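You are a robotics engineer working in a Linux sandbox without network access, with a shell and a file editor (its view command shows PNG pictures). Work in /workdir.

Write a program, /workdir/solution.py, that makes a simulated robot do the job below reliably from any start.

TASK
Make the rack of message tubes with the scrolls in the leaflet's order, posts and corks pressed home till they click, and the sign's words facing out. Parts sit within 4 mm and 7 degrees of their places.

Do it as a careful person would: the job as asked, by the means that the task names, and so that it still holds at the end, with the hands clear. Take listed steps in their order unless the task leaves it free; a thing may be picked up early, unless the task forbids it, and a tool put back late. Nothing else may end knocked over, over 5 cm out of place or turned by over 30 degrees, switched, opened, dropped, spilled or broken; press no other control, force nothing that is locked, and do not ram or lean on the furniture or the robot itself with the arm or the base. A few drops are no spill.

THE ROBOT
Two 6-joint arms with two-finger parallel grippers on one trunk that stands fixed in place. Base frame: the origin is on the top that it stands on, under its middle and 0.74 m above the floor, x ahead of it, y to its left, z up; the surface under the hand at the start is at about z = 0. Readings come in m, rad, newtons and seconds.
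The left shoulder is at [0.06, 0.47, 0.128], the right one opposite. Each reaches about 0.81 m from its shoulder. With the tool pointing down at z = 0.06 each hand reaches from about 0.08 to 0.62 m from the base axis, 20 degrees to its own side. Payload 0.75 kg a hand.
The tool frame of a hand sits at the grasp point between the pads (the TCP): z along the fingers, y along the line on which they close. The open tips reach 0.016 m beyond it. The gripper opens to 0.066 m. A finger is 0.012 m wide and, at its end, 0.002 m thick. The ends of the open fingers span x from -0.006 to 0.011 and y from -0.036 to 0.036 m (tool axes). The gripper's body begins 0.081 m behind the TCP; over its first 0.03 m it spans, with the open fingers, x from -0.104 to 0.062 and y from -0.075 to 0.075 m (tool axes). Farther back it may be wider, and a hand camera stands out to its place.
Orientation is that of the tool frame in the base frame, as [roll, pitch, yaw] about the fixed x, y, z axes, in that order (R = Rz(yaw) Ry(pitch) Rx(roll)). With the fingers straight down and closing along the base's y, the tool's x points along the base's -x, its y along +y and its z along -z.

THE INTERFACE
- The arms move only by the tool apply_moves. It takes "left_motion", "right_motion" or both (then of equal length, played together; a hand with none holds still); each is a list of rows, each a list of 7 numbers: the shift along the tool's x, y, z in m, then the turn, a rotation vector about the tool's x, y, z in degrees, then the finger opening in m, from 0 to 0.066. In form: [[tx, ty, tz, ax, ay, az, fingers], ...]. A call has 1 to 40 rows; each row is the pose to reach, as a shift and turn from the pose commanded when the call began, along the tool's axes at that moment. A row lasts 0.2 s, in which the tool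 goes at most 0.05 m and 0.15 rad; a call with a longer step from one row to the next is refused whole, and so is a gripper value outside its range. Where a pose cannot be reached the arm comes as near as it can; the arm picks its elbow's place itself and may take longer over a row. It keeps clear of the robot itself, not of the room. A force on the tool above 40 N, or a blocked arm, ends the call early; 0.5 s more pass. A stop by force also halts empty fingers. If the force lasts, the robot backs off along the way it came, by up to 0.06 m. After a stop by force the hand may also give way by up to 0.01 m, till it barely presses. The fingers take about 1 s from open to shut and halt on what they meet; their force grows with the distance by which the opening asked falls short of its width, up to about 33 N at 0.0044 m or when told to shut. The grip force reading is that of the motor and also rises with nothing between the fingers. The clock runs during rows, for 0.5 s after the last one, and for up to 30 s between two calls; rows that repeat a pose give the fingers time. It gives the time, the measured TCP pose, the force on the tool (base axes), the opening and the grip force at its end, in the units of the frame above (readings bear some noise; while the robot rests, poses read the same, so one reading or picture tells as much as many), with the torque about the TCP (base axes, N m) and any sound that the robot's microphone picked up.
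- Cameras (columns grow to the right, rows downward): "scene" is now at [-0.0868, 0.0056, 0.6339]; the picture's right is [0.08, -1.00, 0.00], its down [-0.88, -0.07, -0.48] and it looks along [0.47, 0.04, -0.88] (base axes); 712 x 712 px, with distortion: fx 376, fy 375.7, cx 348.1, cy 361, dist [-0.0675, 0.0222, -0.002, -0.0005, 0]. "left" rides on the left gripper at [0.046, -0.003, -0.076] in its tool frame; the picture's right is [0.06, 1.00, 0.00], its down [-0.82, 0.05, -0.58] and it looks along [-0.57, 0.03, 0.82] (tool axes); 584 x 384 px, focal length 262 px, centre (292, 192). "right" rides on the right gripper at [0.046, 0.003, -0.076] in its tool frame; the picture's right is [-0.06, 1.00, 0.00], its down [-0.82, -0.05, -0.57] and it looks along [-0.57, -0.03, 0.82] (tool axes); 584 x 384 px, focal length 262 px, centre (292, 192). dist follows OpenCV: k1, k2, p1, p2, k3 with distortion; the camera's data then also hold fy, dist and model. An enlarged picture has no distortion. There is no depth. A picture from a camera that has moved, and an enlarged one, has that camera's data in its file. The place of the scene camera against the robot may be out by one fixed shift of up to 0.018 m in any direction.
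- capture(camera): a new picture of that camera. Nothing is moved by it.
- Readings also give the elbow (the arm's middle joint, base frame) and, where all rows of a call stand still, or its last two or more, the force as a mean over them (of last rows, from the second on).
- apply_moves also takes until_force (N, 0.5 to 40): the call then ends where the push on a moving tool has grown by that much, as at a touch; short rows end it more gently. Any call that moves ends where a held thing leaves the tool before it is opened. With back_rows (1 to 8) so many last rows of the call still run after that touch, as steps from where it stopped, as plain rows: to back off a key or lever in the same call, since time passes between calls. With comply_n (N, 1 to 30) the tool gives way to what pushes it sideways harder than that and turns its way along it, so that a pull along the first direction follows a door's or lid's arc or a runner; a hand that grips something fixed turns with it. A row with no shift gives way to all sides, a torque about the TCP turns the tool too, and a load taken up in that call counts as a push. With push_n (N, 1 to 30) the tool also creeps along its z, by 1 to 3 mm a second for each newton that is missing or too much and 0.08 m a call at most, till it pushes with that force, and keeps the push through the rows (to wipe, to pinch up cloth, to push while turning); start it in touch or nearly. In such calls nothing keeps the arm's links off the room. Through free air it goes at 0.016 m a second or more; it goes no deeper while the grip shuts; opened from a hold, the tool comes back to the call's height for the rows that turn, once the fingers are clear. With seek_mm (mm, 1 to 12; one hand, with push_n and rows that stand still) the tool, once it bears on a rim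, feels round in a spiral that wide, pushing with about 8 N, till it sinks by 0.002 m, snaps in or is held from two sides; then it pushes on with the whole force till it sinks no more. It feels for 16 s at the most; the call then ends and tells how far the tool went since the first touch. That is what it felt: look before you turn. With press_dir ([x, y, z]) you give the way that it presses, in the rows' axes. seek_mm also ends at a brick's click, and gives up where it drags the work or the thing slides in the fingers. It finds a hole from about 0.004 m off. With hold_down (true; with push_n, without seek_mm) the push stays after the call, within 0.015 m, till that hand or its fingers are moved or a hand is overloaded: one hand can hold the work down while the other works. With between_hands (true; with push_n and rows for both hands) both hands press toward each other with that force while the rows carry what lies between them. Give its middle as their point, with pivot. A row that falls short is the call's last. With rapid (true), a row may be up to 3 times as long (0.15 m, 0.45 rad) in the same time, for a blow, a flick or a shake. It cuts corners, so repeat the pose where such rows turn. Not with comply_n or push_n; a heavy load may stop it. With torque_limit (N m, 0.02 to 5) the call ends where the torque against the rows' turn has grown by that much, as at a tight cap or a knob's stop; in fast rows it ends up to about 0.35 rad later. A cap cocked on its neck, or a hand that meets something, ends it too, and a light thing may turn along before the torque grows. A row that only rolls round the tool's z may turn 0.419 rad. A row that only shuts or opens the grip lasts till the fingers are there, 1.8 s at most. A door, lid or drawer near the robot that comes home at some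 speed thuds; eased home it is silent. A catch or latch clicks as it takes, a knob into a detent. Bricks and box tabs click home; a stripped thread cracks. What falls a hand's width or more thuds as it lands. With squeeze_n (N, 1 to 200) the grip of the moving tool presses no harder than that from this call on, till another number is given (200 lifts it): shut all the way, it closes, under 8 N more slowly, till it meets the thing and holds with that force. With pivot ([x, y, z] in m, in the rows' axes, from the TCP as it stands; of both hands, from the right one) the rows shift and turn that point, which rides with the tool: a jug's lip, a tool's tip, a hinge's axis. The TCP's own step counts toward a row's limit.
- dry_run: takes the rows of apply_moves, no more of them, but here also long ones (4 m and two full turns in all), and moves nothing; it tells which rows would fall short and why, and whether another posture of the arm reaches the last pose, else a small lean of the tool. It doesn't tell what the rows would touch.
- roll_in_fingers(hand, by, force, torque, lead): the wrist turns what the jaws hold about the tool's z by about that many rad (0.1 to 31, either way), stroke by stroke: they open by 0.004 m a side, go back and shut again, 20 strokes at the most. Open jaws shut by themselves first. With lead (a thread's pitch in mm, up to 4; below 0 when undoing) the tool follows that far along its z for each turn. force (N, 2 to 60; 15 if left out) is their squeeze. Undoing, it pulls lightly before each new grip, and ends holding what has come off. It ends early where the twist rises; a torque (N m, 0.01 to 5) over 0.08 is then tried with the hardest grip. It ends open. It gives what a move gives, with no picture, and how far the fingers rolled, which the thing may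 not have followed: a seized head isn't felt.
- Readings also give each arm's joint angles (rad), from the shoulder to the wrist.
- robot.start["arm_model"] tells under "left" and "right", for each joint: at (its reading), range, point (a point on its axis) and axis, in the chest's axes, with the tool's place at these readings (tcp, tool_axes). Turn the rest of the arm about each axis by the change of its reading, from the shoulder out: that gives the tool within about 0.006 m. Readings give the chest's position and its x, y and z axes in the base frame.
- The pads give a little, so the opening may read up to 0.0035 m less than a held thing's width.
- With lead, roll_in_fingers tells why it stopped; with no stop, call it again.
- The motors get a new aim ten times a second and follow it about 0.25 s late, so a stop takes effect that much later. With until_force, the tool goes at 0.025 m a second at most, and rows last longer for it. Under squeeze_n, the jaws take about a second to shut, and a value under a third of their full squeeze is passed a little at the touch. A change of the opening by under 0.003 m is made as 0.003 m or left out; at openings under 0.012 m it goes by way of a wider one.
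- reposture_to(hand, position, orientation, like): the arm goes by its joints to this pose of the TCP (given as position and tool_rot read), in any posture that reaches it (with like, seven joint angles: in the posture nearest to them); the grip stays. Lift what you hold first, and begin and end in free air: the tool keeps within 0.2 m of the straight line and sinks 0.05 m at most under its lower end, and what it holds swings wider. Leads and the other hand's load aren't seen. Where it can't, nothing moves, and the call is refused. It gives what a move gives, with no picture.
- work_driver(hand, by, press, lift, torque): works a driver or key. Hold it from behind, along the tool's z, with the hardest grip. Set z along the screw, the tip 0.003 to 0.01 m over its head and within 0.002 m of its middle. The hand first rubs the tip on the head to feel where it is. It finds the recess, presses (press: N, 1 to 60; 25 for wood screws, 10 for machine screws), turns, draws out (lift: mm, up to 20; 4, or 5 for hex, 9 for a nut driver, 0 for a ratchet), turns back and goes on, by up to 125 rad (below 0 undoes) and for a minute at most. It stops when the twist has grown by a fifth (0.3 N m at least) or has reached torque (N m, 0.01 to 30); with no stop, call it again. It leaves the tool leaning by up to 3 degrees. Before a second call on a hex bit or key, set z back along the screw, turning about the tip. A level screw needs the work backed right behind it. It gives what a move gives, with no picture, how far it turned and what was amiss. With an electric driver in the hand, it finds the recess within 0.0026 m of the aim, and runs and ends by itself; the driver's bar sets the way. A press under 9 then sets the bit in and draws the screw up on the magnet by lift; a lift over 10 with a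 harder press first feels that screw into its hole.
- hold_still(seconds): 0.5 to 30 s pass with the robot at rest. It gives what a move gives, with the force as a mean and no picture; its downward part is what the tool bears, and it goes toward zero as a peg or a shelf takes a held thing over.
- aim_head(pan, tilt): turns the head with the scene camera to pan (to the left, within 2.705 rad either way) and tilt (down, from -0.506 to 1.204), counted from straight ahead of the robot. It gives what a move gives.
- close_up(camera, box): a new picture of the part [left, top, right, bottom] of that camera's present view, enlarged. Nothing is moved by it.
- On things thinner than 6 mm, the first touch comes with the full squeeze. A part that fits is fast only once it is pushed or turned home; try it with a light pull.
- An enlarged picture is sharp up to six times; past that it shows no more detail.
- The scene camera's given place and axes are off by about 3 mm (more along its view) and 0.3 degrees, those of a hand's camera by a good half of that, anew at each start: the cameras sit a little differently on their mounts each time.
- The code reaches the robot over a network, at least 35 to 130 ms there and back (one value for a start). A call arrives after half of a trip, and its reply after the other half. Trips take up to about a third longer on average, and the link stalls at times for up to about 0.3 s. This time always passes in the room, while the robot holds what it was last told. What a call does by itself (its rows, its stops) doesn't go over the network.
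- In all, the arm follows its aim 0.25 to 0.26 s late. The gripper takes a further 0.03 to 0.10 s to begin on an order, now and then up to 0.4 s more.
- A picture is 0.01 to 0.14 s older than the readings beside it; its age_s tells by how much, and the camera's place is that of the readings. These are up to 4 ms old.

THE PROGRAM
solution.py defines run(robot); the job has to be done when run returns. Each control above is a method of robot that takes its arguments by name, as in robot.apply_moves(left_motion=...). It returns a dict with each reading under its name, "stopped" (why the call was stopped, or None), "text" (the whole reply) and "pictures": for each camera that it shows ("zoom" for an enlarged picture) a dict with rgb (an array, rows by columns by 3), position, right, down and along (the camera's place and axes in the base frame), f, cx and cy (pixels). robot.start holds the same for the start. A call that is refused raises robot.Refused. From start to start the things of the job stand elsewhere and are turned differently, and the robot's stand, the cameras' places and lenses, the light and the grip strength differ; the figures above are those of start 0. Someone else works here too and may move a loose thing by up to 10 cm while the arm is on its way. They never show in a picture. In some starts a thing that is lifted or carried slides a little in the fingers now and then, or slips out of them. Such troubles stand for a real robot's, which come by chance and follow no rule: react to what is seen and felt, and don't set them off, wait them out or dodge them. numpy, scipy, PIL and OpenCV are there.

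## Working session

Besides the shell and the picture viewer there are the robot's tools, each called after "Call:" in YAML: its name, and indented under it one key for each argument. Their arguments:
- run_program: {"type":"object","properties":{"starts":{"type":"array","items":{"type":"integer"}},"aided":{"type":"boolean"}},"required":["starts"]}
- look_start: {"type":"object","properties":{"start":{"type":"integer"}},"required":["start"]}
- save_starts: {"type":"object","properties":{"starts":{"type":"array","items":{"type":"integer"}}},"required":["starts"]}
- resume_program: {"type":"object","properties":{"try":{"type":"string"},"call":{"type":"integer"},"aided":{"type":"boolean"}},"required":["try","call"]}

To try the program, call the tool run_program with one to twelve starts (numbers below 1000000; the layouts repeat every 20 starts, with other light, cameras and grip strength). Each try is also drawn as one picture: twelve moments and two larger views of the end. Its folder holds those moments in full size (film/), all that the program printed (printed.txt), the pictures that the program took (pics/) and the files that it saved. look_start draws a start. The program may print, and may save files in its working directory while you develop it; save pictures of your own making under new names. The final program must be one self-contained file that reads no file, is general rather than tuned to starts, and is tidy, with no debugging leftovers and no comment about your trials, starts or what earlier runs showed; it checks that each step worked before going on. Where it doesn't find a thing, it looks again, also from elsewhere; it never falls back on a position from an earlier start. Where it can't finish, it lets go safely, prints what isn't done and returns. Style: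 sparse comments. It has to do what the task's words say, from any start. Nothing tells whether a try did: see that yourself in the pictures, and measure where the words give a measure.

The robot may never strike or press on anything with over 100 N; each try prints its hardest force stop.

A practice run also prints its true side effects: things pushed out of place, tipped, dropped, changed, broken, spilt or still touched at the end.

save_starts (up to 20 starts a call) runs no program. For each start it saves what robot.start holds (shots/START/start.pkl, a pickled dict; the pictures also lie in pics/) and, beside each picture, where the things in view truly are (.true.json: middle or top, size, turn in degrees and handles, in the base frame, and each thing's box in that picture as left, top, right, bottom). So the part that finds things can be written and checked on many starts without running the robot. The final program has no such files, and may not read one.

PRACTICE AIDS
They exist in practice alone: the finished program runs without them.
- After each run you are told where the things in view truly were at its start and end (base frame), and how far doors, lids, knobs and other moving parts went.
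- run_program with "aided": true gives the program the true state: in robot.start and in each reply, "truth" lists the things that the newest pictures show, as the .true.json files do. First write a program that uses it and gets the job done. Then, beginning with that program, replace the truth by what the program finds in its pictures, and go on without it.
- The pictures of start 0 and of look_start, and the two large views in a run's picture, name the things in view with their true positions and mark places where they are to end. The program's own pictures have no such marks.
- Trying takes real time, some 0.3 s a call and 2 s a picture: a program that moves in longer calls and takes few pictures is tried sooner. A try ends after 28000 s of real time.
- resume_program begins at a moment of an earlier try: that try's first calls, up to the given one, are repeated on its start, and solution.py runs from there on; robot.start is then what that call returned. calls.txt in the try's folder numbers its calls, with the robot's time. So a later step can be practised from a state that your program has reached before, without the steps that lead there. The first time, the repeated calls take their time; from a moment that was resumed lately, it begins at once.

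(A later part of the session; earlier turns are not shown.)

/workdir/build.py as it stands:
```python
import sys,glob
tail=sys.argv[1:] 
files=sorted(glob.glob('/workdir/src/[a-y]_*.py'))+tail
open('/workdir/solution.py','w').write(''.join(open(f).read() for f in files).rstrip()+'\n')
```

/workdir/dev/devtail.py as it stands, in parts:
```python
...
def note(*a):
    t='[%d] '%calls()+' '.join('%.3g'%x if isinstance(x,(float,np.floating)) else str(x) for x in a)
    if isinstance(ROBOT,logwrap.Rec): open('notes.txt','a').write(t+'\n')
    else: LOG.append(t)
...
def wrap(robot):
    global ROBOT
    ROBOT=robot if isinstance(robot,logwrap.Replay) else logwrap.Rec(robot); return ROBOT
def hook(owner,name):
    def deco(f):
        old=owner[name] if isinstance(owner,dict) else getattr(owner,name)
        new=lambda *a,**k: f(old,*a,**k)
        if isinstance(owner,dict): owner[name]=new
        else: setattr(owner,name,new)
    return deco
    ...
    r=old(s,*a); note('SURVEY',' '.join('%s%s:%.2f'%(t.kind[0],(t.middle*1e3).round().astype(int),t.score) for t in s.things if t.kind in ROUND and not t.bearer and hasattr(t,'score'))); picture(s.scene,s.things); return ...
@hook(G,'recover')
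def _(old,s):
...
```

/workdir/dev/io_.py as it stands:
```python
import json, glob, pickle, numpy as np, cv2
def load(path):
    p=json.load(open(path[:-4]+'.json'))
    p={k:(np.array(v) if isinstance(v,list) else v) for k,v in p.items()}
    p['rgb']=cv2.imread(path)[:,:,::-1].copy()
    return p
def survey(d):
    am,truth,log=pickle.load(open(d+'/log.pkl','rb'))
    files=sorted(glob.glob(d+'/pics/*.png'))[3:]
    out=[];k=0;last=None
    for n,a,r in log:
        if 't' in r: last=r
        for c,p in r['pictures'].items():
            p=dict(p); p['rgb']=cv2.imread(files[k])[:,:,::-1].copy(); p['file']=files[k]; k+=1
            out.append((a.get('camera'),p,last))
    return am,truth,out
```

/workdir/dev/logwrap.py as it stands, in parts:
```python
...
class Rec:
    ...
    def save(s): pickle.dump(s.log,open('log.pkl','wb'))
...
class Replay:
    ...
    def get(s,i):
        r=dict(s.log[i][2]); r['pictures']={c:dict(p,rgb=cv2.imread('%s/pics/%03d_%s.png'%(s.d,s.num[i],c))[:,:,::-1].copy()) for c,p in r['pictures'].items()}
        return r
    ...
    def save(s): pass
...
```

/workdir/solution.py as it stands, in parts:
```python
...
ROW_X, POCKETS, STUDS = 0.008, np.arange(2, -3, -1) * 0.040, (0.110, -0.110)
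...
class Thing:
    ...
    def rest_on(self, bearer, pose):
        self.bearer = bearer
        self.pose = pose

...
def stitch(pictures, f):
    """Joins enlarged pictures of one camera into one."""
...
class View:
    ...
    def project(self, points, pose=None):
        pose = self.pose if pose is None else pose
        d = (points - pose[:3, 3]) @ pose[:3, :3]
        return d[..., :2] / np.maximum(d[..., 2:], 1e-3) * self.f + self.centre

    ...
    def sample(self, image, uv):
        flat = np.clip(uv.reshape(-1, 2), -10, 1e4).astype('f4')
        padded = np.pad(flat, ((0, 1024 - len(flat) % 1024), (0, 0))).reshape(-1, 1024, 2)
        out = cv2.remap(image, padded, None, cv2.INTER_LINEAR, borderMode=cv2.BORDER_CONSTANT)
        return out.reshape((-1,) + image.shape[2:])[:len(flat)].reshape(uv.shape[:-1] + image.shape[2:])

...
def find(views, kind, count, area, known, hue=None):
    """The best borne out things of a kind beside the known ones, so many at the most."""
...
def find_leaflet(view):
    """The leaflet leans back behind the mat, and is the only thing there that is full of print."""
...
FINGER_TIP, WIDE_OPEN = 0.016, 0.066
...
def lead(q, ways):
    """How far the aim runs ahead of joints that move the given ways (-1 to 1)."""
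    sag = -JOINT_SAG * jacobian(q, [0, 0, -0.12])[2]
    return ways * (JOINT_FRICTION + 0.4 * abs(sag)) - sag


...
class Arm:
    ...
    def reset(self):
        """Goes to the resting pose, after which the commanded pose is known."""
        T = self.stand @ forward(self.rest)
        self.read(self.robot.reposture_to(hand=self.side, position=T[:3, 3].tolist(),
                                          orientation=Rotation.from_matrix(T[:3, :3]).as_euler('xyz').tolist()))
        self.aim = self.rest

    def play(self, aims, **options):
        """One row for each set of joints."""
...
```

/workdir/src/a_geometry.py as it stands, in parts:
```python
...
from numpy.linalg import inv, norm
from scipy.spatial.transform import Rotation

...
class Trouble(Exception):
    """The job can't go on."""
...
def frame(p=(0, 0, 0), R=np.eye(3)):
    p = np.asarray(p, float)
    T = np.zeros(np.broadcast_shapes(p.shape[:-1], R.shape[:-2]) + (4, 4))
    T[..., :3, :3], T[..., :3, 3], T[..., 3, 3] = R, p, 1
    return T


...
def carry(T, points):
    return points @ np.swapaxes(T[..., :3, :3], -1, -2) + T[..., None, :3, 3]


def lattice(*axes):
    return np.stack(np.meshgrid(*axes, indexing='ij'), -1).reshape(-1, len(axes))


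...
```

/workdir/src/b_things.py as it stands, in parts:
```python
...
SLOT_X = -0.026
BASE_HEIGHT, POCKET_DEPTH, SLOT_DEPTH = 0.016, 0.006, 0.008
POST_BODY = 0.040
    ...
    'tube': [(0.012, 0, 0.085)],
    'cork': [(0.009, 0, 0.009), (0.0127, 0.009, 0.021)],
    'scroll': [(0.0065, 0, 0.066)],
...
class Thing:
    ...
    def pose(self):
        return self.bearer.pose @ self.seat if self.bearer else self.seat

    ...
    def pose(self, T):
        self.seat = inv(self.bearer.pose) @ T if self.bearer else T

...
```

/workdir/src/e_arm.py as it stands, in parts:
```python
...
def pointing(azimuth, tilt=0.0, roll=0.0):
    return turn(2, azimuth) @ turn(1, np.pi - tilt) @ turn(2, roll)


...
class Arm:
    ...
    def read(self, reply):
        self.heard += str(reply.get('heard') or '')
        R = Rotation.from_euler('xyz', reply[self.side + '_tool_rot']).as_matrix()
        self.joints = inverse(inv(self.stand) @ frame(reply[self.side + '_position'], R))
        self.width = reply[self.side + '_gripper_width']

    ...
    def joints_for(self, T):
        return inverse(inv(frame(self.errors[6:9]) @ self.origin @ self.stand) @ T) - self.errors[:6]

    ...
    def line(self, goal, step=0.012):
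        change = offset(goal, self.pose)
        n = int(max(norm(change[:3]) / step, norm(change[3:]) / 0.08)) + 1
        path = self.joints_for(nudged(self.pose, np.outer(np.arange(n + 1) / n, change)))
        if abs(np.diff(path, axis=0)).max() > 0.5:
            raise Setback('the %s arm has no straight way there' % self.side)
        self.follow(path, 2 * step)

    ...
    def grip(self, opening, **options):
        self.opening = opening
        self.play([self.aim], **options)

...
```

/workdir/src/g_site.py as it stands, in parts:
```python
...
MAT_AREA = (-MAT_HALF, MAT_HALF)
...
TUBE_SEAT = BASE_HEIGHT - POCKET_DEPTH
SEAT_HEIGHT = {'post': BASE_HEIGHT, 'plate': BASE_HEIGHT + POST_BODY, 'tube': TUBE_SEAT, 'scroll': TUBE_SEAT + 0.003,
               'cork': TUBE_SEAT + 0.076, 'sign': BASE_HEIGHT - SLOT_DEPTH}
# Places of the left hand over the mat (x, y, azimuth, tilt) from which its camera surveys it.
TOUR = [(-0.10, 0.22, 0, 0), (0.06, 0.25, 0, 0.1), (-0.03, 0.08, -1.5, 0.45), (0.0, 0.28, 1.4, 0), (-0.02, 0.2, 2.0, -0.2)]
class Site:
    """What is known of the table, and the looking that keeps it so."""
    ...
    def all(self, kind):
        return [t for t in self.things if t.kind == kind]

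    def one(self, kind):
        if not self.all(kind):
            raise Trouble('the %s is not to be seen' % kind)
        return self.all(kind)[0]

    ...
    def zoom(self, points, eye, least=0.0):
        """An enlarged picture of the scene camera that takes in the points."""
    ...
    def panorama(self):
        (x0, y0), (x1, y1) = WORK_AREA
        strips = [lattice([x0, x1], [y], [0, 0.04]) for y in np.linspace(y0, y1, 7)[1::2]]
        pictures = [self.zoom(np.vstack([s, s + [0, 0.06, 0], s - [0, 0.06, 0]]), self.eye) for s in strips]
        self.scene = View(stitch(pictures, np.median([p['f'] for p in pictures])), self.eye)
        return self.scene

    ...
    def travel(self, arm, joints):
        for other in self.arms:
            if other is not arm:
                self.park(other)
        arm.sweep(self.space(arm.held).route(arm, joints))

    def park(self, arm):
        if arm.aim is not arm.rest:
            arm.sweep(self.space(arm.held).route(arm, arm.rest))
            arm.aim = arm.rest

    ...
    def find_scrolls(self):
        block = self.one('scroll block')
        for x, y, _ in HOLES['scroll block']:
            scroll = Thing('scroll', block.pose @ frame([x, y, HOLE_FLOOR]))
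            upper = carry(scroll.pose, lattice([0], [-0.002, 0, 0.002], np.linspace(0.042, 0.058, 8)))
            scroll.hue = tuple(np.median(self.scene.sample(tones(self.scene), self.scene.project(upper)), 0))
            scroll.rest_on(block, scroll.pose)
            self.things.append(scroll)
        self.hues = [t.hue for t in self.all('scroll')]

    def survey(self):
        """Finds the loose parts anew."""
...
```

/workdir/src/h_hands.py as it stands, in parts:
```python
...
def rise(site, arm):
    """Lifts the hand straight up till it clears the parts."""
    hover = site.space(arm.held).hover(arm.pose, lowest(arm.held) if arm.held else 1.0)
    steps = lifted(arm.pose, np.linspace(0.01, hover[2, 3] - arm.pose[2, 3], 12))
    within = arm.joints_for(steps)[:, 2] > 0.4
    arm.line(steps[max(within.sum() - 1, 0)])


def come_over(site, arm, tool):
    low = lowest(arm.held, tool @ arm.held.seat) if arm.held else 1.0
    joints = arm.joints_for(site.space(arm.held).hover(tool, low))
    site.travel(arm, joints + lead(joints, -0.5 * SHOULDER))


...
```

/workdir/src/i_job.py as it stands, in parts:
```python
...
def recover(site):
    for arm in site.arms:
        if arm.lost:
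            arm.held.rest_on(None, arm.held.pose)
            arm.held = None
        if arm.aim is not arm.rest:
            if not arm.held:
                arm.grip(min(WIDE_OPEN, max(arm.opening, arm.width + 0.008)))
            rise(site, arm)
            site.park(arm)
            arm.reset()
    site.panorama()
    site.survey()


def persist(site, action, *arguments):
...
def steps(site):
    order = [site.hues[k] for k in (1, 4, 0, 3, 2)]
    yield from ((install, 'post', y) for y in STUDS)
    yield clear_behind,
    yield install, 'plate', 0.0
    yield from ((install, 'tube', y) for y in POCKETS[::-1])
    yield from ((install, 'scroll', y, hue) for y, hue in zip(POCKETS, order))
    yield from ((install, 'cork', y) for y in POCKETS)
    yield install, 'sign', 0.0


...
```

View /workdir/runs/017_start1/film.png

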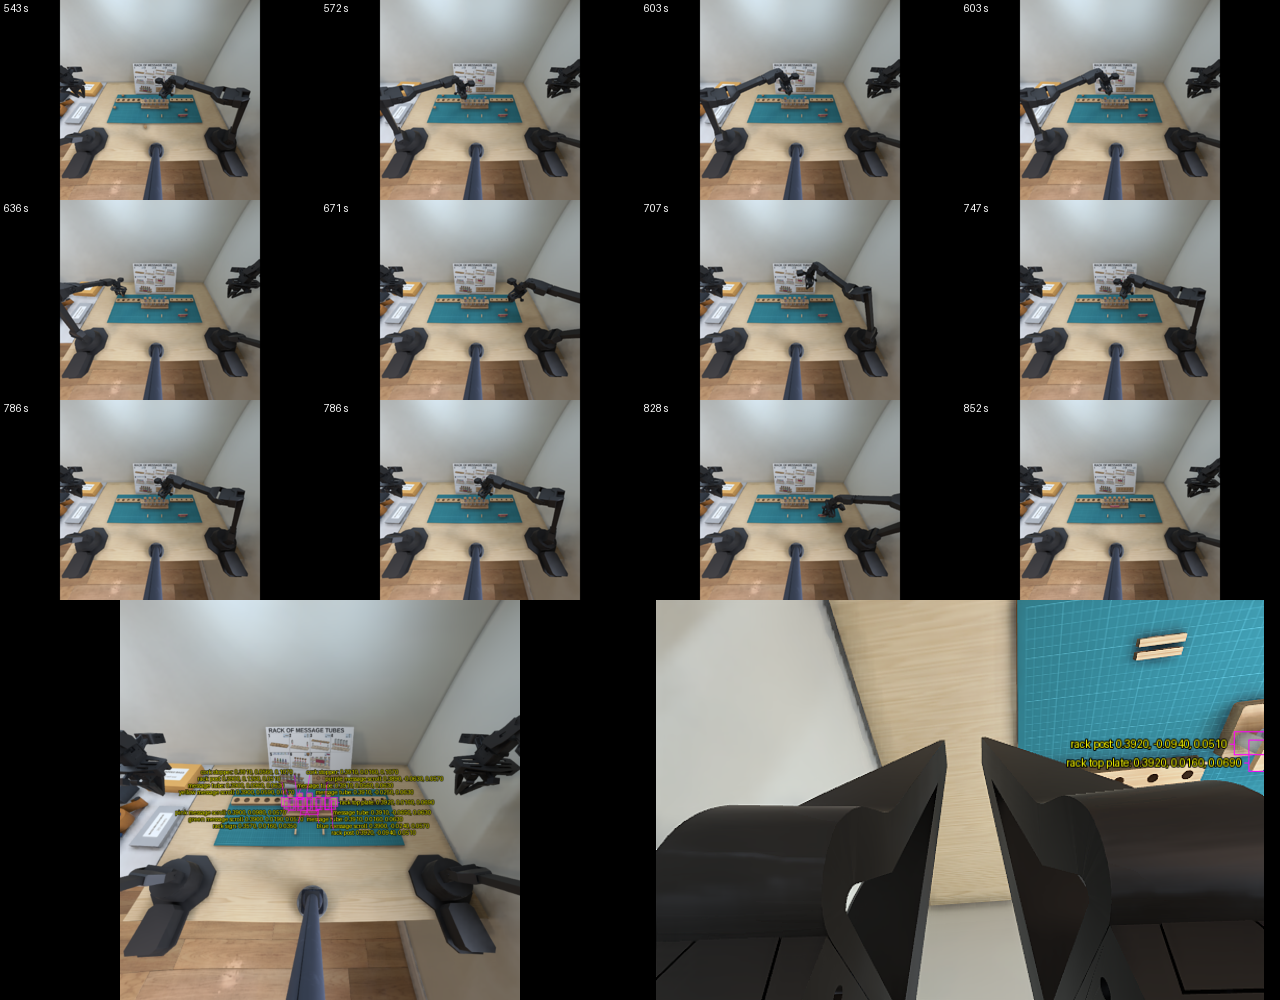

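```bash
cd /workdir; python3 - <<'E'
s=open('src/b_things.py').read()
s=s.replace("'cork': [(0.009, 0, 0.009), (0.0127, 0.009, 0.021)]","'cork': [(0.008, 0, 0.009), (0.0125, 0.009, 0.0205)]").replace("0.016, 0.006, 0.008","0.016, 0.006, 0.006")
open('src/b_things.py','w').write(s)
E
cat > dev/x5.py <<'E'


def run(robot):
    robot=wrap(robot); site=Site(robot); site.find_scrolls(); site.survey()
    arm=site.arms[1]; arm.opening=0.001
    tool=site.base.pose@frame([0,-0.145,0.022],pointing(1.0,0.2))
    come_over(site,arm,tool); arm.line(tool); arm.line(frame([0,0.045,0])@tool,0.004); arm.line(tool); rise(site,arm)
    site.travel(arm,arm.joints_for(frame([-0.06,-0.06,0.15],pointing(0.9,0.6)))); arm.grip(0.066)
    robot.save()
E
python3 build.py dev/devtail.py dev/x5.py
```

```text
(no output)
```

Call:
run_program:
  starts: [1]
  aided: true

```text
start 1: the program crashed; ended at 68 s after 42 calls; force stops 1, the hardest at 40 N; side effects: tubes base is still touched; picture: runs/018_start1/film.png
truly, at the start (base frame, m): rack top plate middle [0.27, 0.015, 0.021], turned -90.0 degrees; message tube middle [0.371, 0.306, 0.053], turned -169.0 degrees; pink message scroll middle [0.437, -0.292, 0.046], turned -90.0 degrees; message tube middle [0.489, 0.397, 0.053], turned 82.0 degrees; yellow message scroll middle [0.437, -0.151, 0.046], turned -90.0 degrees; message tube middle [0.351, 0.247, 0.053], turned 26.0 degrees; green message scroll middle [0.437, -0.339, 0.046], turned -90.0 degrees; message tube middle [0.483, 0.153, 0.053], turned 164.0 degrees; blue message scroll middle [0.437, -0.198, 0.046], turned -90.0 degrees; message tube middle [0.5, 0.091, 0.053], turned 12.0 degrees; purple message scroll middle [0.437, -0.245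, 0.046], turned -90.0 degrees; rack sign middle [0.27, -0.225, 0.025], turned -90.0 degrees; rack post middle [0.277, 0.167, 0.019], turned 40.0 degrees; rack post middle [0.268, 0.212, 0.019], turned 153.0 degrees; cork stopper middle [0.501, 0.347, 0.021], turned 47.0 degrees; cork stopper middle [0.351, 0.386, 0.021], turned 54.0 degrees
truly, at the end (base frame, m): rack top plate middle [0.27, 0.015, 0.021], turned -90.0 degrees; message tube middle [0.371, 0.306, 0.053], turned -169.0 degrees; pink message scroll middle [0.437, -0.292, 0.046], turned -90.0 degrees; message tube middle [0.489, 0.397, 0.053], turned 82.0 degrees; yellow message scroll middle [0.437, -0.151, 0.046], turned -90.0 degrees; message tube middle [0.351, 0.247, 0.053], turned 26.0 degrees; green message scroll middle [0.437, -0.339, 0.046], turned -90.0 degrees; message tube middle [0.483, 0.153, 0.053], turned 164.0 degrees; blue message scroll middle [0.437, -0.198, 0.046], turned -90.0 degrees; message tube middle [0.5, 0.091, 0.053], turned 12.0 degrees; purple message scroll middle [0.437, -0.245, 0.046], turned -90.0 degrees; rack sign middle [0.27, -0.225, 0.025], turned -90.0 degrees; rack post middle [0.279, 0.167, 0.019], turned 10.0 degrees; rack post middle [0.267, 0.214, 0.019], turned 123.0 degrees; cork stopper middle [0.501, 0.347, 0.021], turned 47.0 degrees; cork stopper middle [0.351, 0.386, 0.021], turned 54.0 degrees
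Traceback (most recent call last):
  File "solution.py", line 1826, in run
    come_over(site,arm,tool); arm.line(tool); arm.line(frame([0,0.045,0])@tool,0.004); arm.line(tool); rise(site,arm)
                                              ~~~~~~~~^^^^^^^^^^^^^^^^^^^^^^^^^^^^^^^
  File "solution.py", line 940, in line
    self.follow(path, 2 * step)
    ~~~~~~~~~~~^^^^^^^^^^^^^^^^
  File "solution.py", line 932, in follow
    self.sweep(aims, step)
    ~~~~~~~~~~^^^^^^^^^^^^
  File "solution.py", line 924, in sweep
    self.play(aims)
    ~~~~~~~~~^^^^^^
  File "solution.py", line 913, in play
    raise Setback(reply['stopped'])
<run_path>.Setback: stopped in row 13 (right hand): the force on the tool passed its limit at 40 N (the readings are from after the stop); the commanded pose is now the measured one
```

```bash
cd /workdir; tail -4 runs/018_start1/calls.txt | cut -c1-200; ls runs/018_start1/film; python3 - <<'E'
import cv2
a=cv2.imread('/workdir/runs/018_start1/film.png'); print(a.shape)
b=a[600:]; 
l=cv2.resize(b[150:290,200:430],None,fx=3,fy=3,interpolation=cv2.INTER_CUBIC); r=b[:,640:]
import numpy as np
W=np.zeros((420,690+640,3),'u1'); W[:420,:690]=l; W[:400,690:]=r
cv2.imwrite('/workdir/v/a.png',W)
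E
```

```text
39 51.3 s capture
40 62.3 s apply_moves
41 65.1 s apply_moves
42 68.3 s apply_moves
00_0s.png
01_5s.png
02_10s.png
03_17s.png
04_23s.png
05_31s.png
06_37s.png
07_42s.png
08_48s.png
09_62s.png
10_68s.png
11_68s.png
(1000, 1280, 3)
```

View /workdir/v/a.png

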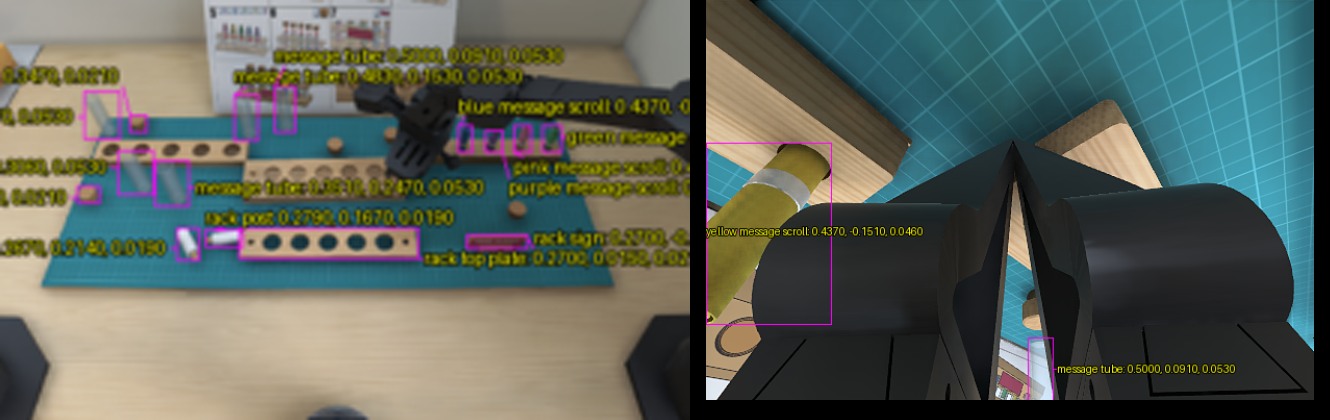

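```bash
cd /workdir; python3 - <<'E'
s=open('src/a_geometry.py').read()
s=s.replace("from scipy.spatial.transform","from scipy.optimize import linear_sum_assignment\nfrom scipy.spatial.transform")
open('src/a_geometry.py','w').write(s)
s=open('src/g_site.py').read()
s=s.replace('''        self.hues = [t.hue for t in self.all('scroll')]
''','''        self.hues = self.in_order(np.array([t.hue for t in self.all('scroll')]))

    def in_order(self, hues):
        """Sorts the scrolls' colours as the leaflet prints them, from left to right."""
        sheet = self.one('leaflet').pose
        view = View(self.zoom(carry(sheet, PRINTED_SCROLLS), self.eye), self.eye)
        shifts = lattice([0], *[np.arange(-0.005, 0.0051, 0.001)] * 2)
        spots = shifts[:, None, None] + PRINTED_SCROLLS[:, None] + lattice([0], [-0.001, 0, 0.001], [-0.002, 0, 0.002])
        printed = view.sample(np.dstack([view.warmth, view.green]), view.project(carry(sheet, spots))).mean(2)
        printed -= printed.mean(1, keepdims=True)
        printed, real = printed[(printed ** 2).sum((1, 2)).argmax()], hues - hues.mean(0)
        unlike = norm(printed[:, None] / printed.std() - real / real.std(), axis=2)
        order = linear_sum_assignment(unlike)[1]
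        if (unlike.argmin(1) != order).sum() > 1:
            raise Trouble("the scrolls' order can't be read")
        return [tuple(hues[k]) for k in order]
''')
s=s.replace('''# Places of the left hand''','''# Where on the leaflet its fifth picture shows the scrolls' upper ends.
PRINTED_SCROLLS = np.linspace([0, 0.183, 0.150], [0, 0.128, 0.143], 5)
# Places of the left hand''')
s=s.replace("'cork': TUBE_SEAT + 0.076","'cork': TUBE_SEAT + 0.076")
open('src/g_site.py','w').write(s)
s=open('src/i_job.py').read()
s=s.replace("    order = [site.hues[k] for k in (1, 4, 0, 3, 2)]\n","").replace("zip(POCKETS, order)","zip(POCKETS, site.hues)")
s=s.replace('''    for arm in site.arms:
        if arm.lost:
            arm.held.rest_on(None, arm.held.pose)
            arm.held = None
        if arm.aim is not arm.rest:
            if not arm.held:
                arm.grip(min(WIDE_OPEN, max(arm.opening, arm.width + 0.008)))
            rise(site, arm)
            site.park(arm)
            arm.reset()
    site.panorama()
    site.survey()
''','''    for arm in site.arms:
        if arm.aim is not arm.rest:
            arm.play([arm.joints + lead(arm.joints, 0)] * 6)
            if arm.lost:
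                arm.held.rest_on(None, arm.held.pose)
                arm.held = None
            if not arm.held and arm.opening < arm.width:
                arm.grip(min(WIDE_OPEN, arm.width + 0.008))
            rise(site, arm)
            site.park(arm)
            arm.reset()
    site.panorama()
    site.survey()
''')
open('src/i_job.py','w').write(s)
s=open('dev/devtail.py').read()
s=s.replace("@hook(G,'recover')","""@hook(Site,'in_order')
def _(old,s,h):
    r=old(s,h); note('ORDER',[[tuple(x) for x in h].index(x) for x in r],np.array(r).ravel()*100); return r
@hook(G,'recover')""")
open('dev/devtail.py','w').write(s)
E
cat > dev/summ.py <<'E'
import sys,glob,re,pickle,numpy as np
for d in sorted(glob.glob('/workdir/runs/%s_start*'%sys.argv[1]),key=lambda d:int(d.split('start')[1])):
    try: L=open(d+'/notes.txt').read().splitlines()
    except: print(d,'no notes'); continue
    out=[]; step=''; pecks={}; plans={}
    for l in L:
        w=l.split()
        if w[1]=='STEP': step=w[2]+(w[3] if len(w)>3 else 'clear')
        if w[1]=='peck': pecks[step]=pecks.get(step,0)+1
        if w[1]=='PLAN': plans[step]=plans.get(step,0)+1
        if w[1] in('SETBACK','NOTE') or w[1]=='PLAN' and w[2]=='none': out.append(w[0]+step+':'+' '.join(w[1+(w[1]!='PLAN'):])[:75])
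        if w[1]=='ORDER' and '[1, 4, 0, 3, 2]' not in l: out.append(l)
    print(d.split('/')[-1],'last',step,L[-1].split()[0],'pecks',{k:v for k,v in pecks.items() if v>4},'plans',{k:v for k,v in plans.items() if v>1+('post' in k) or 'clear' in k})
    for o in out[:int(sys.argv[2]) if len(sys.argv)>2 else 8]: print('     ',o)
E
python3 build.py dev/devtail.py; python3 - <<'E'
import sys; sys.path.insert(0,'/workdir/dev')
exec(open('/workdir/solution.py').read())
from io_ import load
M=pickle.load(open('dev/mosaics.pkl','rb'))
for s in (0,4,5,6,7,8):
    pic,T,truth=M[s]; v=View(load(f'runs/005_start{s}/pics/005_zoom.png'),T)
    ROBOT=type('R',(),{'i':0}); S=Site.__new__(Site); S.eye=T; S.scene=View(stitch([pic],1100),T); S.things=[find_leaflet(v)]
    for k in('base','plate','tube block','scroll block'): S.things+=find([S.scene],k,1,MAT_AREA,S.things)
    S.zoom=lambda *a: load(f'runs/005_start{s}/pics/012_zoom.png'); S.find_scrolls(); print(LOG[-1])
E
```

```text
[0] ORDER [1, 4, 0, 3, 2] [ 23.6 -36.8  86.3  35.9 -13.7  45.  -66.3   3.4 -19.6 -41.1]
[0] ORDER [1, 4, 0, 3, 2] [ 25.1 -38.6  89.4  35.5 -13.8  44.  -64.5   2.3 -16.9 -43. ]
[0] ORDER [1, 4, 0, 3, 2] [ 24.3 -38.   88.   36.6 -13.7  44.7 -67.2   2.8 -20.5 -42.3]
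[0] ORDER [1, 4, 0, 3, 2] [ 27.3 -36.4  88.3  36.2  -8.   44.7 -65.9   3.7 -17.6 -40.9]
[0] ORDER [1, 4, 0, 3, 2] [ 27.5 -36.5  91.9  36.3 -10.   44.8 -62.6   3.  -15.9 -41.3]
[0] ORDER [1, 4, 0, 3, 2] [ 23.1 -36.8  84.2  36.1 -12.9  44.8 -67.    3.3 -20.  -41.7]
```

Call:
run_program:
  starts: [0,2,3,4,5,6,7,8]
  aided: true

```text
start 0: the program ran to its end; ended at 216 s after 142 calls; force stops 1, the hardest at 40 N; side effects: none; picture: runs/019_start0/film.png
truly, at the start (base frame, m): rack top plate middle [0.27, 0.015, 0.021], turned -90.0 degrees; message tube middle [0.475, 0.343, 0.053], turned 100.0 degrees; pink message scroll middle [0.437, -0.292, 0.046], turned -90.0 degrees; message tube middle [0.507, 0.474, 0.012], turned -176.0 degrees; yellow message scroll middle [0.437, -0.151, 0.046], turned -90.0 degrees; message tube middle [0.396, 0.298, 0.053], turned 178.0 degrees; green message scroll middle [0.437, -0.339, 0.046], turned -90.0 degrees; message tube middle [0.509, 0.118, 0.053], turned 161.0 degrees; blue message scroll middle [0.437, -0.198, 0.046], turned -90.0 degrees; message tube middle [0.481, 0.172, 0.053], turned -111.0 degrees; purple message scroll middle [0.437, -0.245, 0.046], turned -90.0 degrees; rack sign middle [0.27, -0.225, 0.025], turned -90.0 degrees; rack post middle [0.185, 0.107, 0.011], turned -71.0 degrees; rack post middle [0.27, 0.388, 0.019], turned 162.0 degrees; cork stopper middle [0.389, 0.345, 0.021], turned -18.0 degrees; cork stopper middle [0.514, 0.279, 0.021], turned 39.0 degrees
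truly, at the end (base frame, m): rack top plate middle [0.27, 0.015, 0.021], turned -90.0 degrees; message tube middle [0.475, 0.343, 0.053], turned 100.0 degrees; pink message scroll middle [0.437, -0.292, 0.046], turned -90.0 degrees; message tube middle [0.507, 0.474, 0.012], turned -176.0 degrees; yellow message scroll middle [0.437, -0.151, 0.046], turned -90.0 degrees; message tube middle [0.396, 0.298, 0.053], turned 178.0 degrees; green message scroll middle [0.437, -0.339, 0.046], turned -90.0 degrees; message tube middle [0.509, 0.118, 0.053], turned 161.0 degrees; blue message scroll middle [0.437, -0.198, 0.046], turned -90.0 degrees; message tube middle [0.481, 0.172, 0.053], turned -111.0 degrees; purple message scroll middle [0.437, -0.245, 0.046], turned -90.0 degrees; rack sign middle [0.27, -0.225, 0.025], turned -90.0 degrees; rack post middle [0.238, -0.323, 0.035], turned -74.0 degrees; rack post middle [0.387, 0.126, 0.051], turned -44.0 degrees; cork stopper middle [0.389, 0.345, 0.021], turned -18.0 degrees; cork stopper middle [0.514, 0.279, 0.021], turned 39.0 degrees
setback: the post is not where it was
setback: stopped in row 16 (right hand): the force on the tool passed its limit at 40 N (the readings are from after the stop); the commanded pose is now the measured one
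setback: stopped in row 2 (right hand): the arm was blocked (upper arm on something outside); the commanded pose is now the measured one
not done: too many setbacks

start 2: the program ran to its end; ended at 272 s after 198 calls; force stops 1, the hardest at 40 N; side effects: none; picture: runs/019_start2/film.png
truly, at the start (base frame, m): rack top plate middle [0.27, 0.015, 0.021], turned -90.0 degrees; message tube middle [0.393, 0.255, 0.053], turned 24.0 degrees; pink message scroll middle [0.437, -0.292, 0.046], turned -90.0 degrees; message tube middle [0.493, 0.249, 0.053], turned 39.0 degrees; yellow message scroll middle [0.437, -0.151, 0.046], turned -90.0 degrees; message tube middle [0.378, 0.465, 0.012], turned -1.0 degrees; green message scroll middle [0.437, -0.339, 0.046], turned -90.0 degrees; message tube middle [0.497, 0.142, 0.053], turned -62.0 degrees; blue message scroll middle [0.437, -0.198, 0.046], turned -90.0 degrees; message tube middle [0.483, -0.015, 0.053], turned -2.0 degrees; purple message scroll middle [0.437, -0.245, 0.046], turned -90.0 degrees; rack sign middle [0.27, -0.225, 0.025], turned -90.0 degrees; rack post middle [0.217, -0.036, 0.019], turned -6.0 degrees; rack post middle [0.192, 0.015, 0.014], turned -150.0 degrees; cork stopper middle [0.51, 0.402, 0.021], turned 40.0 degrees; cork stopper middle [0.386, 0.334, 0.021], turned 17.0 degrees
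truly, at the end (base frame, m): rack top plate middle [0.27, 0.015, 0.021], turned -90.0 degrees; message tube middle [0.393, 0.255, 0.053], turned 24.0 degrees; pink message scroll middle [0.437, -0.292, 0.046], turned -90.0 degrees; message tube middle [0.493, 0.249, 0.053], turned 39.0 degrees; yellow message scroll middle [0.437, -0.151, 0.046], turned -90.0 degrees; message tube middle [0.378, 0.465, 0.012], turned -1.0 degrees; green message scroll middle [0.437, -0.339, 0.046], turned -90.0 degrees; message tube middle [0.497, 0.142, 0.053], turned -62.0 degrees; blue message scroll middle [0.437, -0.198, 0.046], turned -90.0 degrees; message tube middle [0.483, -0.015, 0.053], turned -2.0 degrees; purple message scroll middle [0.437, -0.245, 0.046], turned -90.0 degrees; rack sign middle [0.27, -0.225, 0.025], turned -90.0 degrees; rack post middle [0.387, 0.128, 0.051], turned -114.0 degrees; rack post middle [0.192, 0.015, 0.014], turned -150.0 degrees; cork stopper middle [0.51, 0.402, 0.021], turned 40.0 degrees; cork stopper middle [0.386, 0.334, 0.021], turned 17.0 degrees
setback: the post didn't click home
setback: the post didn't click home
setback: the post didn't click home
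not done: too many setbacks

start 3: the program ran to its end; ended at 875 s after 591 calls; force stops 0; side effects: none; picture: runs/019_start3/film.png
truly, at the start (base frame, m): rack top plate middle [0.27, 0.015, 0.021], turned -90.0 degrees; message tube middle [0.491, 0.413, 0.053], turned 81.0 degrees; pink message scroll middle [0.437, -0.292, 0.046], turned -90.0 degrees; message tube middle [0.584, 0.303, 0.012], turned 84.0 degrees; yellow message scroll middle [0.437, -0.151, 0.046], turned -90.0 degrees; message tube middle [0.325, 0.308, 0.053], turned -26.0 degrees; green message scroll middle [0.437, -0.339, 0.046], turned -90.0 degrees; message tube middle [0.49, 0.114, 0.053], turned -2.0 degrees; blue message scroll middle [0.437, -0.198, 0.046], turned -90.0 degrees; message tube middle [0.447, 0.119, 0.053], turned -109.0 degrees; purple message scroll middle [0.437, -0.245, 0.046], turned -90.0 degrees; rack sign middle [0.27, -0.225, 0.025], turned -90.0 degrees; rack post middle [0.214, 0.102, 0.019], turned -5.0 degrees; rack post middle [0.237, 0.319, 0.019], turned -140.0 degrees; cork stopper middle [0.346, 0.376, 0.021], turned -38.0 degrees; cork stopper middle [0.392, 0.29, 0.021], turned 95.0 degrees
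truly, at the end (base frame, m): rack top plate middle [0.39, 0.016, 0.069], turned -89.0 degrees; message tube middle [0.39, -0.024, 0.063], turned 32.0 degrees; pink message scroll middle [0.39, 0.097, 0.057], turned -44.0 degrees; message tube middle [0.388, 0.097, 0.063], turned -32.0 degrees; yellow message scroll middle [0.39, 0.057, 0.057], turned -58.0 degrees; message tube middle [0.39, -0.063, 0.063], turned -56.0 degrees; green message scroll middle [0.391, 0.015, 0.057], turned -44.0 degrees; message tube middle [0.388, 0.056, 0.063], turned -22.0 degrees; blue message scroll middle [0.391, -0.023, 0.057], turned -52.0 degrees; message tube middle [0.389, 0.015, 0.063], turned -138.0 degrees; purple message scroll middle [0.39, -0.063, 0.057], turned -70.0 degrees; rack sign middle [0.353, 0.016, 0.035], turned -89.0 degrees; rack post middle [0.388, 0.126, 0.051], turned 35.0 degrees; rack post middle [0.39, -0.094, 0.051], turned 97.0 degrees; cork stopper middle [0.388, 0.097, 0.107], turned -88.0 degrees; cork stopper middle [0.389, 0.015, 0.107], turned 35.0 degrees
setback: the post is not where it was

start 4: the program ran to its end; ended at 845 s after 583 calls; force stops 0; side effects: none; picture: runs/019_start4/film.png
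truly, at the start (base frame, m): rack top plate middle [0.27, 0.015, 0.021], turned -90.0 degrees; message tube middle [0.504, 0.314, 0.053], turned 117.0 degrees; pink message scroll middle [0.437, -0.292, 0.046], turned -90.0 degrees; message tube middle [0.507, 0.378, 0.053], turned 131.0 degrees; yellow message scroll middle [0.437, -0.151, 0.046], turned -90.0 degrees; message tube middle [0.371, 0.402, 0.053], turned 47.0 degrees; green message scroll middle [0.437, -0.339, 0.046], turned -90.0 degrees; message tube middle [0.364, 0.181, 0.053], turned 140.0 degrees; blue message scroll middle [0.437, -0.198, 0.046], turned -90.0 degrees; message tube middle [0.452, -0.049, 0.053], turned -169.0 degrees; purple message scroll middle [0.437, -0.245, 0.046], turned -90.0 degrees; rack sign middle [0.27, -0.225, 0.025], turned -90.0 degrees; rack post middle [0.17, 0.212, 0.009], turned 139.0 degrees; rack post middle [0.183, 0.287, 0.009], turned 159.0 degrees; cork stopper middle [0.479, 0.271, 0.021], turned 178.0 degrees; cork stopper middle [0.434, 0.43, 0.013], turned -179.0 degrees
truly, at the end (base frame, m): rack top plate middle [0.391, 0.017, 0.069], turned -90.0 degrees; message tube middle [0.39, 0.057, 0.063], turned 79.0 degrees; pink message scroll middle [0.39, 0.098, 0.057], turned -36.0 degrees; message tube middle [0.39, 0.017, 0.063], turned 84.0 degrees; yellow message scroll middle [0.39, 0.057, 0.057], turned -58.0 degrees; message tube middle [0.39, -0.023, 0.063], turned -3.0 degrees; green message scroll middle [0.391, 0.019, 0.057], turned -36.0 degrees; message tube middle [0.39, 0.097, 0.063], turned 119.0 degrees; blue message scroll middle [0.391, -0.024, 0.057], turned -61.0 degrees; message tube middle [0.391, -0.063, 0.063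], turned -160.0 degrees; purple message scroll middle [0.391, -0.064, 0.057], turned -65.0 degrees; rack sign middle [0.354, 0.019, 0.038], turned -90.0 degrees; rack post middle [0.39, 0.127, 0.051], turned 61.0 degrees; rack post middle [0.39, -0.093, 0.051], turned 125.0 degrees; cork stopper middle [0.39, 0.057, 0.107], turned 109.0 degrees; cork stopper middle [0.391, -0.063, 0.107], turned 16.0 degrees
setback: the cork is not where it was

start 5: the program ran to its end; ended at 1172 s after 761 calls; force stops 0; side effects: tubes pink is still touched; picture: runs/019_start5/film.png
truly, at the start (base frame, m): rack top plate middle [0.27, 0.015, 0.021], turned -90.0 degrees; message tube middle [0.383, 0.396, 0.053], turned 10.0 degrees; pink message scroll middle [0.437, -0.292, 0.046], turned -90.0 degrees; message tube middle [0.33, 0.369, 0.053], turned 66.0 degrees; yellow message scroll middle [0.437, -0.151, 0.046], turned -90.0 degrees; message tube middle [0.575, 0.407, 0.012], turned 90.0 degrees; green message scroll middle [0.437, -0.339, 0.046], turned -90.0 degrees; message tube middle [0.51, 0.091, 0.053], turned -80.0 degrees; blue message scroll middle [0.437, -0.198, 0.046], turned -90.0 degrees; message tube middle [0.503, 0.008, 0.053], turned 88.0 degrees; purple message scroll middle [0.437, -0.245, 0.046], turned -90.0 degrees; rack sign middle [0.27, -0.225, 0.025], turned -90.0 degrees; rack post middle [0.187, 0.238, 0.011], turned 122.0 degrees; rack post middle [0.224, 0.317, 0.019], turned 138.0 degrees; cork stopper middle [0.353, 0.259, 0.021], turned 105.0 degrees; cork stopper middle [0.394, 0.329, 0.021], turned 35.0 degrees
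truly, at the end (base frame, m): rack top plate middle [0.386, 0.021, 0.069], turned -91.0 degrees; message tube middle [0.386, -0.019, 0.063], turned -41.0 degrees; pink message scroll middle [0.388, 0.099, 0.138], turned -57.0 degrees; message tube middle [0.385, -0.059, 0.063], turned 25.0 degrees; message tube middle [0.387, 0.102, 0.063], turned -145.0 degrees; message tube middle [0.385, 0.021, 0.063], turned -91.0 degrees; message tube middle [0.386, 0.061, 0.063], turned 89.0 degrees; rack sign middle [0.27, -0.225, 0.025], turned -90.0 degrees; rack post middle [0.385, -0.09, 0.051], turned 92.0 degrees; rack post middle [0.387, 0.13, 0.051], turned -85.0 degrees; cork stopper middle [0.353, 0.259, 0.021], turned 105.0 degrees; cork stopper middle [0.394, 0.329, 0.021], turned 35.0 degrees; cork stopper middle [0.463, 0.138, 0.021], turned -130.0 degrees; cork stopper middle [0.382, -0.18, 0.021], turned -133.0 degrees; tube rack base middle [0.378, 0.02, 0.024], turned -91.0 degrees; teal project board middle [0.365, 0.015, 0.016], turned -90.0 degrees
setback: no room for the left hand with the tube
setback: the tube didn't go into its pocket
setback: the scroll didn't go into its tube
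setback: the scroll didn't go into its tube
setback: the scroll didn't go into its tube
not done: too many setbacks

start 6: the program ran to its end; ended at 226 s after 141 calls; force stops 0; side effects: none; picture: runs/019_start6/film.png
truly, at the start (base frame, m): rack top plate middle [0.27, 0.015, 0.021], turned -90.0 degrees; message tube middle [0.336, 0.277, 0.053], turned -102.0 degrees; pink message scroll middle [0.437, -0.292, 0.046], turned -90.0 degrees; message tube middle [0.412, 0.465, 0.012], turned -5.0 degrees; yellow message scroll middle [0.437, -0.151, 0.046], turned -90.0 degrees; message tube middle [0.519, 0.317, 0.053], turned -158.0 degrees; green message scroll middle [0.437, -0.339, 0.046], turned -90.0 degrees; message tube middle [0.493, 0.193, 0.053], turned -62.0 degrees; blue message scroll middle [0.437, -0.198, 0.046], turned -90.0 degrees; message tube middle [0.458, -0.016, 0.053], turned 51.0 degrees; purple message scroll middle [0.437, -0.245, 0.046], turned -90.0 degrees; rack sign middle [0.27, -0.225, 0.025], turned -90.0 degrees; rack post middle [0.184, -0.057, 0.009], turned -178.0 degrees; rack post middle [0.179, 0.008, 0.009], turned 44.0 degrees; cork stopper middle [0.508, 0.264, 0.021], turned -102.0 degrees; cork stopper middle [0.337, 0.432, 0.013], turned -180.0 degrees
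truly, at the end (base frame, m): rack top plate middle [0.27, 0.015, 0.021], turned -90.0 degrees; message tube middle [0.336, 0.277, 0.053], turned -102.0 degrees; pink message scroll middle [0.437, -0.292, 0.046], turned -90.0 degrees; message tube middle [0.412, 0.465, 0.012], turned -5.0 degrees; yellow message scroll middle [0.437, -0.151, 0.046], turned -90.0 degrees; message tube middle [0.519, 0.317, 0.053], turned -158.0 degrees; green message scroll middle [0.437, -0.339, 0.046], turned -90.0 degrees; message tube middle [0.493, 0.193, 0.053], turned -62.0 degrees; blue message scroll middle [0.437, -0.198, 0.046], turned -90.0 degrees; message tube middle [0.458, -0.016, 0.053], turned 51.0 degrees; purple message scroll middle [0.437, -0.245, 0.046], turned -90.0 degrees; rack sign middle [0.27, -0.225, 0.025], turned -90.0 degrees; rack post middle [0.234, -0.315, 0.035], turned 76.0 degrees; rack post middle [0.387, 0.126, 0.051], turned -84.0 degrees; cork stopper middle [0.508, 0.264, 0.021], turned -102.0 degrees; cork stopper middle [0.337, 0.432, 0.013], turned -180.0 degrees
setback: stopped in row 23 (right hand): the arm was blocked (upper arm on something outside); the commanded pose is now the measured one
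setback: stopped in row 22 (right hand): the arm was blocked (upper arm on something outside); the commanded pose is now the measured one
setback: stopped in row 2 (right hand): the arm was blocked (upper arm on something outside); the commanded pose is now the measured one
not done: too many setbacks

start 7: the program ran to its end; ended at 289 s after 200 calls; force stops 0; side effects: none; picture: runs/019_start7/film.png
truly, at the start (base frame, m): rack top plate middle [0.27, 0.015, 0.021], turned -90.0 degrees; message tube middle [0.339, 0.27, 0.053], turned -133.0 degrees; pink message scroll middle [0.437, -0.292, 0.046], turned -90.0 degrees; message tube middle [0.52, 0.361, 0.053], turned -80.0 degrees; yellow message scroll middle [0.437, -0.151, 0.046], turned -90.0 degrees; message tube middle [0.316, 0.362, 0.053], turned -112.0 degrees; green message scroll middle [0.437, -0.339, 0.046], turned -90.0 degrees; message tube middle [0.437, 0.225, 0.056], turned -90.0 degrees; blue message scroll middle [0.437, -0.198, 0.046], turned -90.0 degrees; message tube middle [0.502, -0.125, 0.053], turned -70.0 degrees; purple message scroll middle [0.437, -0.245, 0.046], turned -90.0 degrees; rack sign middle [0.27, -0.225, 0.025], turned -90.0 degrees; rack post middle [0.25, 0.367, 0.019], turned -153.0 degrees; rack post middle [0.2, 0.294, 0.017], turned 146.0 degrees; cork stopper middle [0.476, 0.279, 0.021], turned 155.0 degrees; cork stopper middle [0.567, 0.274, 0.011], turned 63.0 degrees
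truly, at the end (base frame, m): rack top plate middle [0.27, 0.015, 0.021], turned -90.0 degrees; message tube middle [0.339, 0.27, 0.053], turned -133.0 degrees; pink message scroll middle [0.437, -0.292, 0.046], turned -90.0 degrees; message tube middle [0.52, 0.361, 0.053], turned -80.0 degrees; yellow message scroll middle [0.437, -0.151, 0.046], turned -90.0 degrees; message tube middle [0.316, 0.362, 0.053], turned -112.0 degrees; green message scroll middle [0.437, -0.339, 0.046], turned -90.0 degrees; message tube middle [0.437, 0.225, 0.056], turned -90.0 degrees; blue message scroll middle [0.437, -0.198, 0.046], turned -90.0 degrees; message tube middle [0.502, -0.125, 0.053], turned -70.0 degrees; purple message scroll middle [0.437, -0.245, 0.046], turned -90.0 degrees; rack sign middle [0.27, -0.225, 0.025], turned -90.0 degrees; rack post middle [0.25, 0.367, 0.019], turned -153.0 degrees; rack post middle [0.386, 0.127, 0.051], turned -66.0 degrees; cork stopper middle [0.476, 0.279, 0.021], turned 155.0 degrees; cork stopper middle [0.567, 0.274, 0.011], turned 63.0 degrees
setback: the post didn't click home
setback: the post didn't click home
setback: the post didn't click home
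not done: too many setbacks

start 8: the program ran to its end; ended at 665 s after 420 calls; force stops 0; side effects: tubes tube0 is still touched; tubes top does not stay where it was left; tubes tube0 does not stay where it was left; picture: runs/019_start8/film.png
truly, at the start (base frame, m): rack top plate middle [0.27, 0.015, 0.021], turned -90.0 degrees; message tube middle [0.364, 0.299, 0.053], turned -152.0 degrees; pink message scroll middle [0.437, -0.292, 0.046], turned -90.0 degrees; message tube middle [0.492, 0.341, 0.053], turned -101.0 degrees; yellow message scroll middle [0.437, -0.151, 0.046], turned -90.0 degrees; message tube middle [0.382, 0.466, 0.012], turned -6.0 degrees; green message scroll middle [0.437, -0.339, 0.046], turned -90.0 degrees; message tube middle [0.487, 0.138, 0.053], turned 112.0 degrees; blue message scroll middle [0.437, -0.198, 0.046], turned -90.0 degrees; message tube middle [0.492, -0.129, 0.053], turned 9.0 degrees; purple message scroll middle [0.437, -0.245, 0.046], turned -90.0 degrees; rack sign middle [0.27, -0.225, 0.025], turned -90.0 degrees; rack post middle [0.311, 0.176, 0.019], turned 49.0 degrees; rack post middle [0.282, 0.368, 0.019], turned -82.0 degrees; cork stopper middle [0.503, 0.395, 0.021], turned 39.0 degrees; cork stopper middle [0.504, 0.246, 0.021], turned 19.0 degrees
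truly, at the end (base frame, m): rack top plate middle [0.402, 0.023, 0.053], turned -102.0 degrees; message tube middle [0.388, 0.019, 0.097], turned 166.0 degrees; pink message scroll middle [0.437, -0.292, 0.046], turned -90.0 degrees; message tube middle [0.283, 0.011, 0.022], turned -83.0 degrees; yellow message scroll middle [0.437, -0.151, 0.046], turned -90.0 degrees; message tube middle [0.382, 0.466, 0.012], turned -6.0 degrees; green message scroll middle [0.437, -0.339, 0.046], turned -90.0 degrees; message tube middle [0.487, 0.138, 0.053], turned 112.0 degrees; blue message scroll middle [0.437, -0.198, 0.046], turned -90.0 degrees; message tube middle [0.385, -0.055, 0.063], turned 12.0 degrees; purple message scroll middle [0.437, -0.245, 0.046], turned -90.0 degrees; rack sign middle [0.27, -0.225, 0.025], turned -90.0 degrees; rack post middle [0.387, 0.136, 0.051], turned -87.0 degrees; rack post middle [0.38, -0.084, 0.051], turned 122.0 degrees; cork stopper middle [0.503, 0.395, 0.021], turned 39.0 degrees; cork stopper middle [0.494, 0.009, 0.021], turned 63.0 degrees
setback: the tube didn't go into its pocket
setback: something is in the way of the tube
setback: something is in the way of the tube
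setback: something is in the way of the tube
not done: too many setbacks
```

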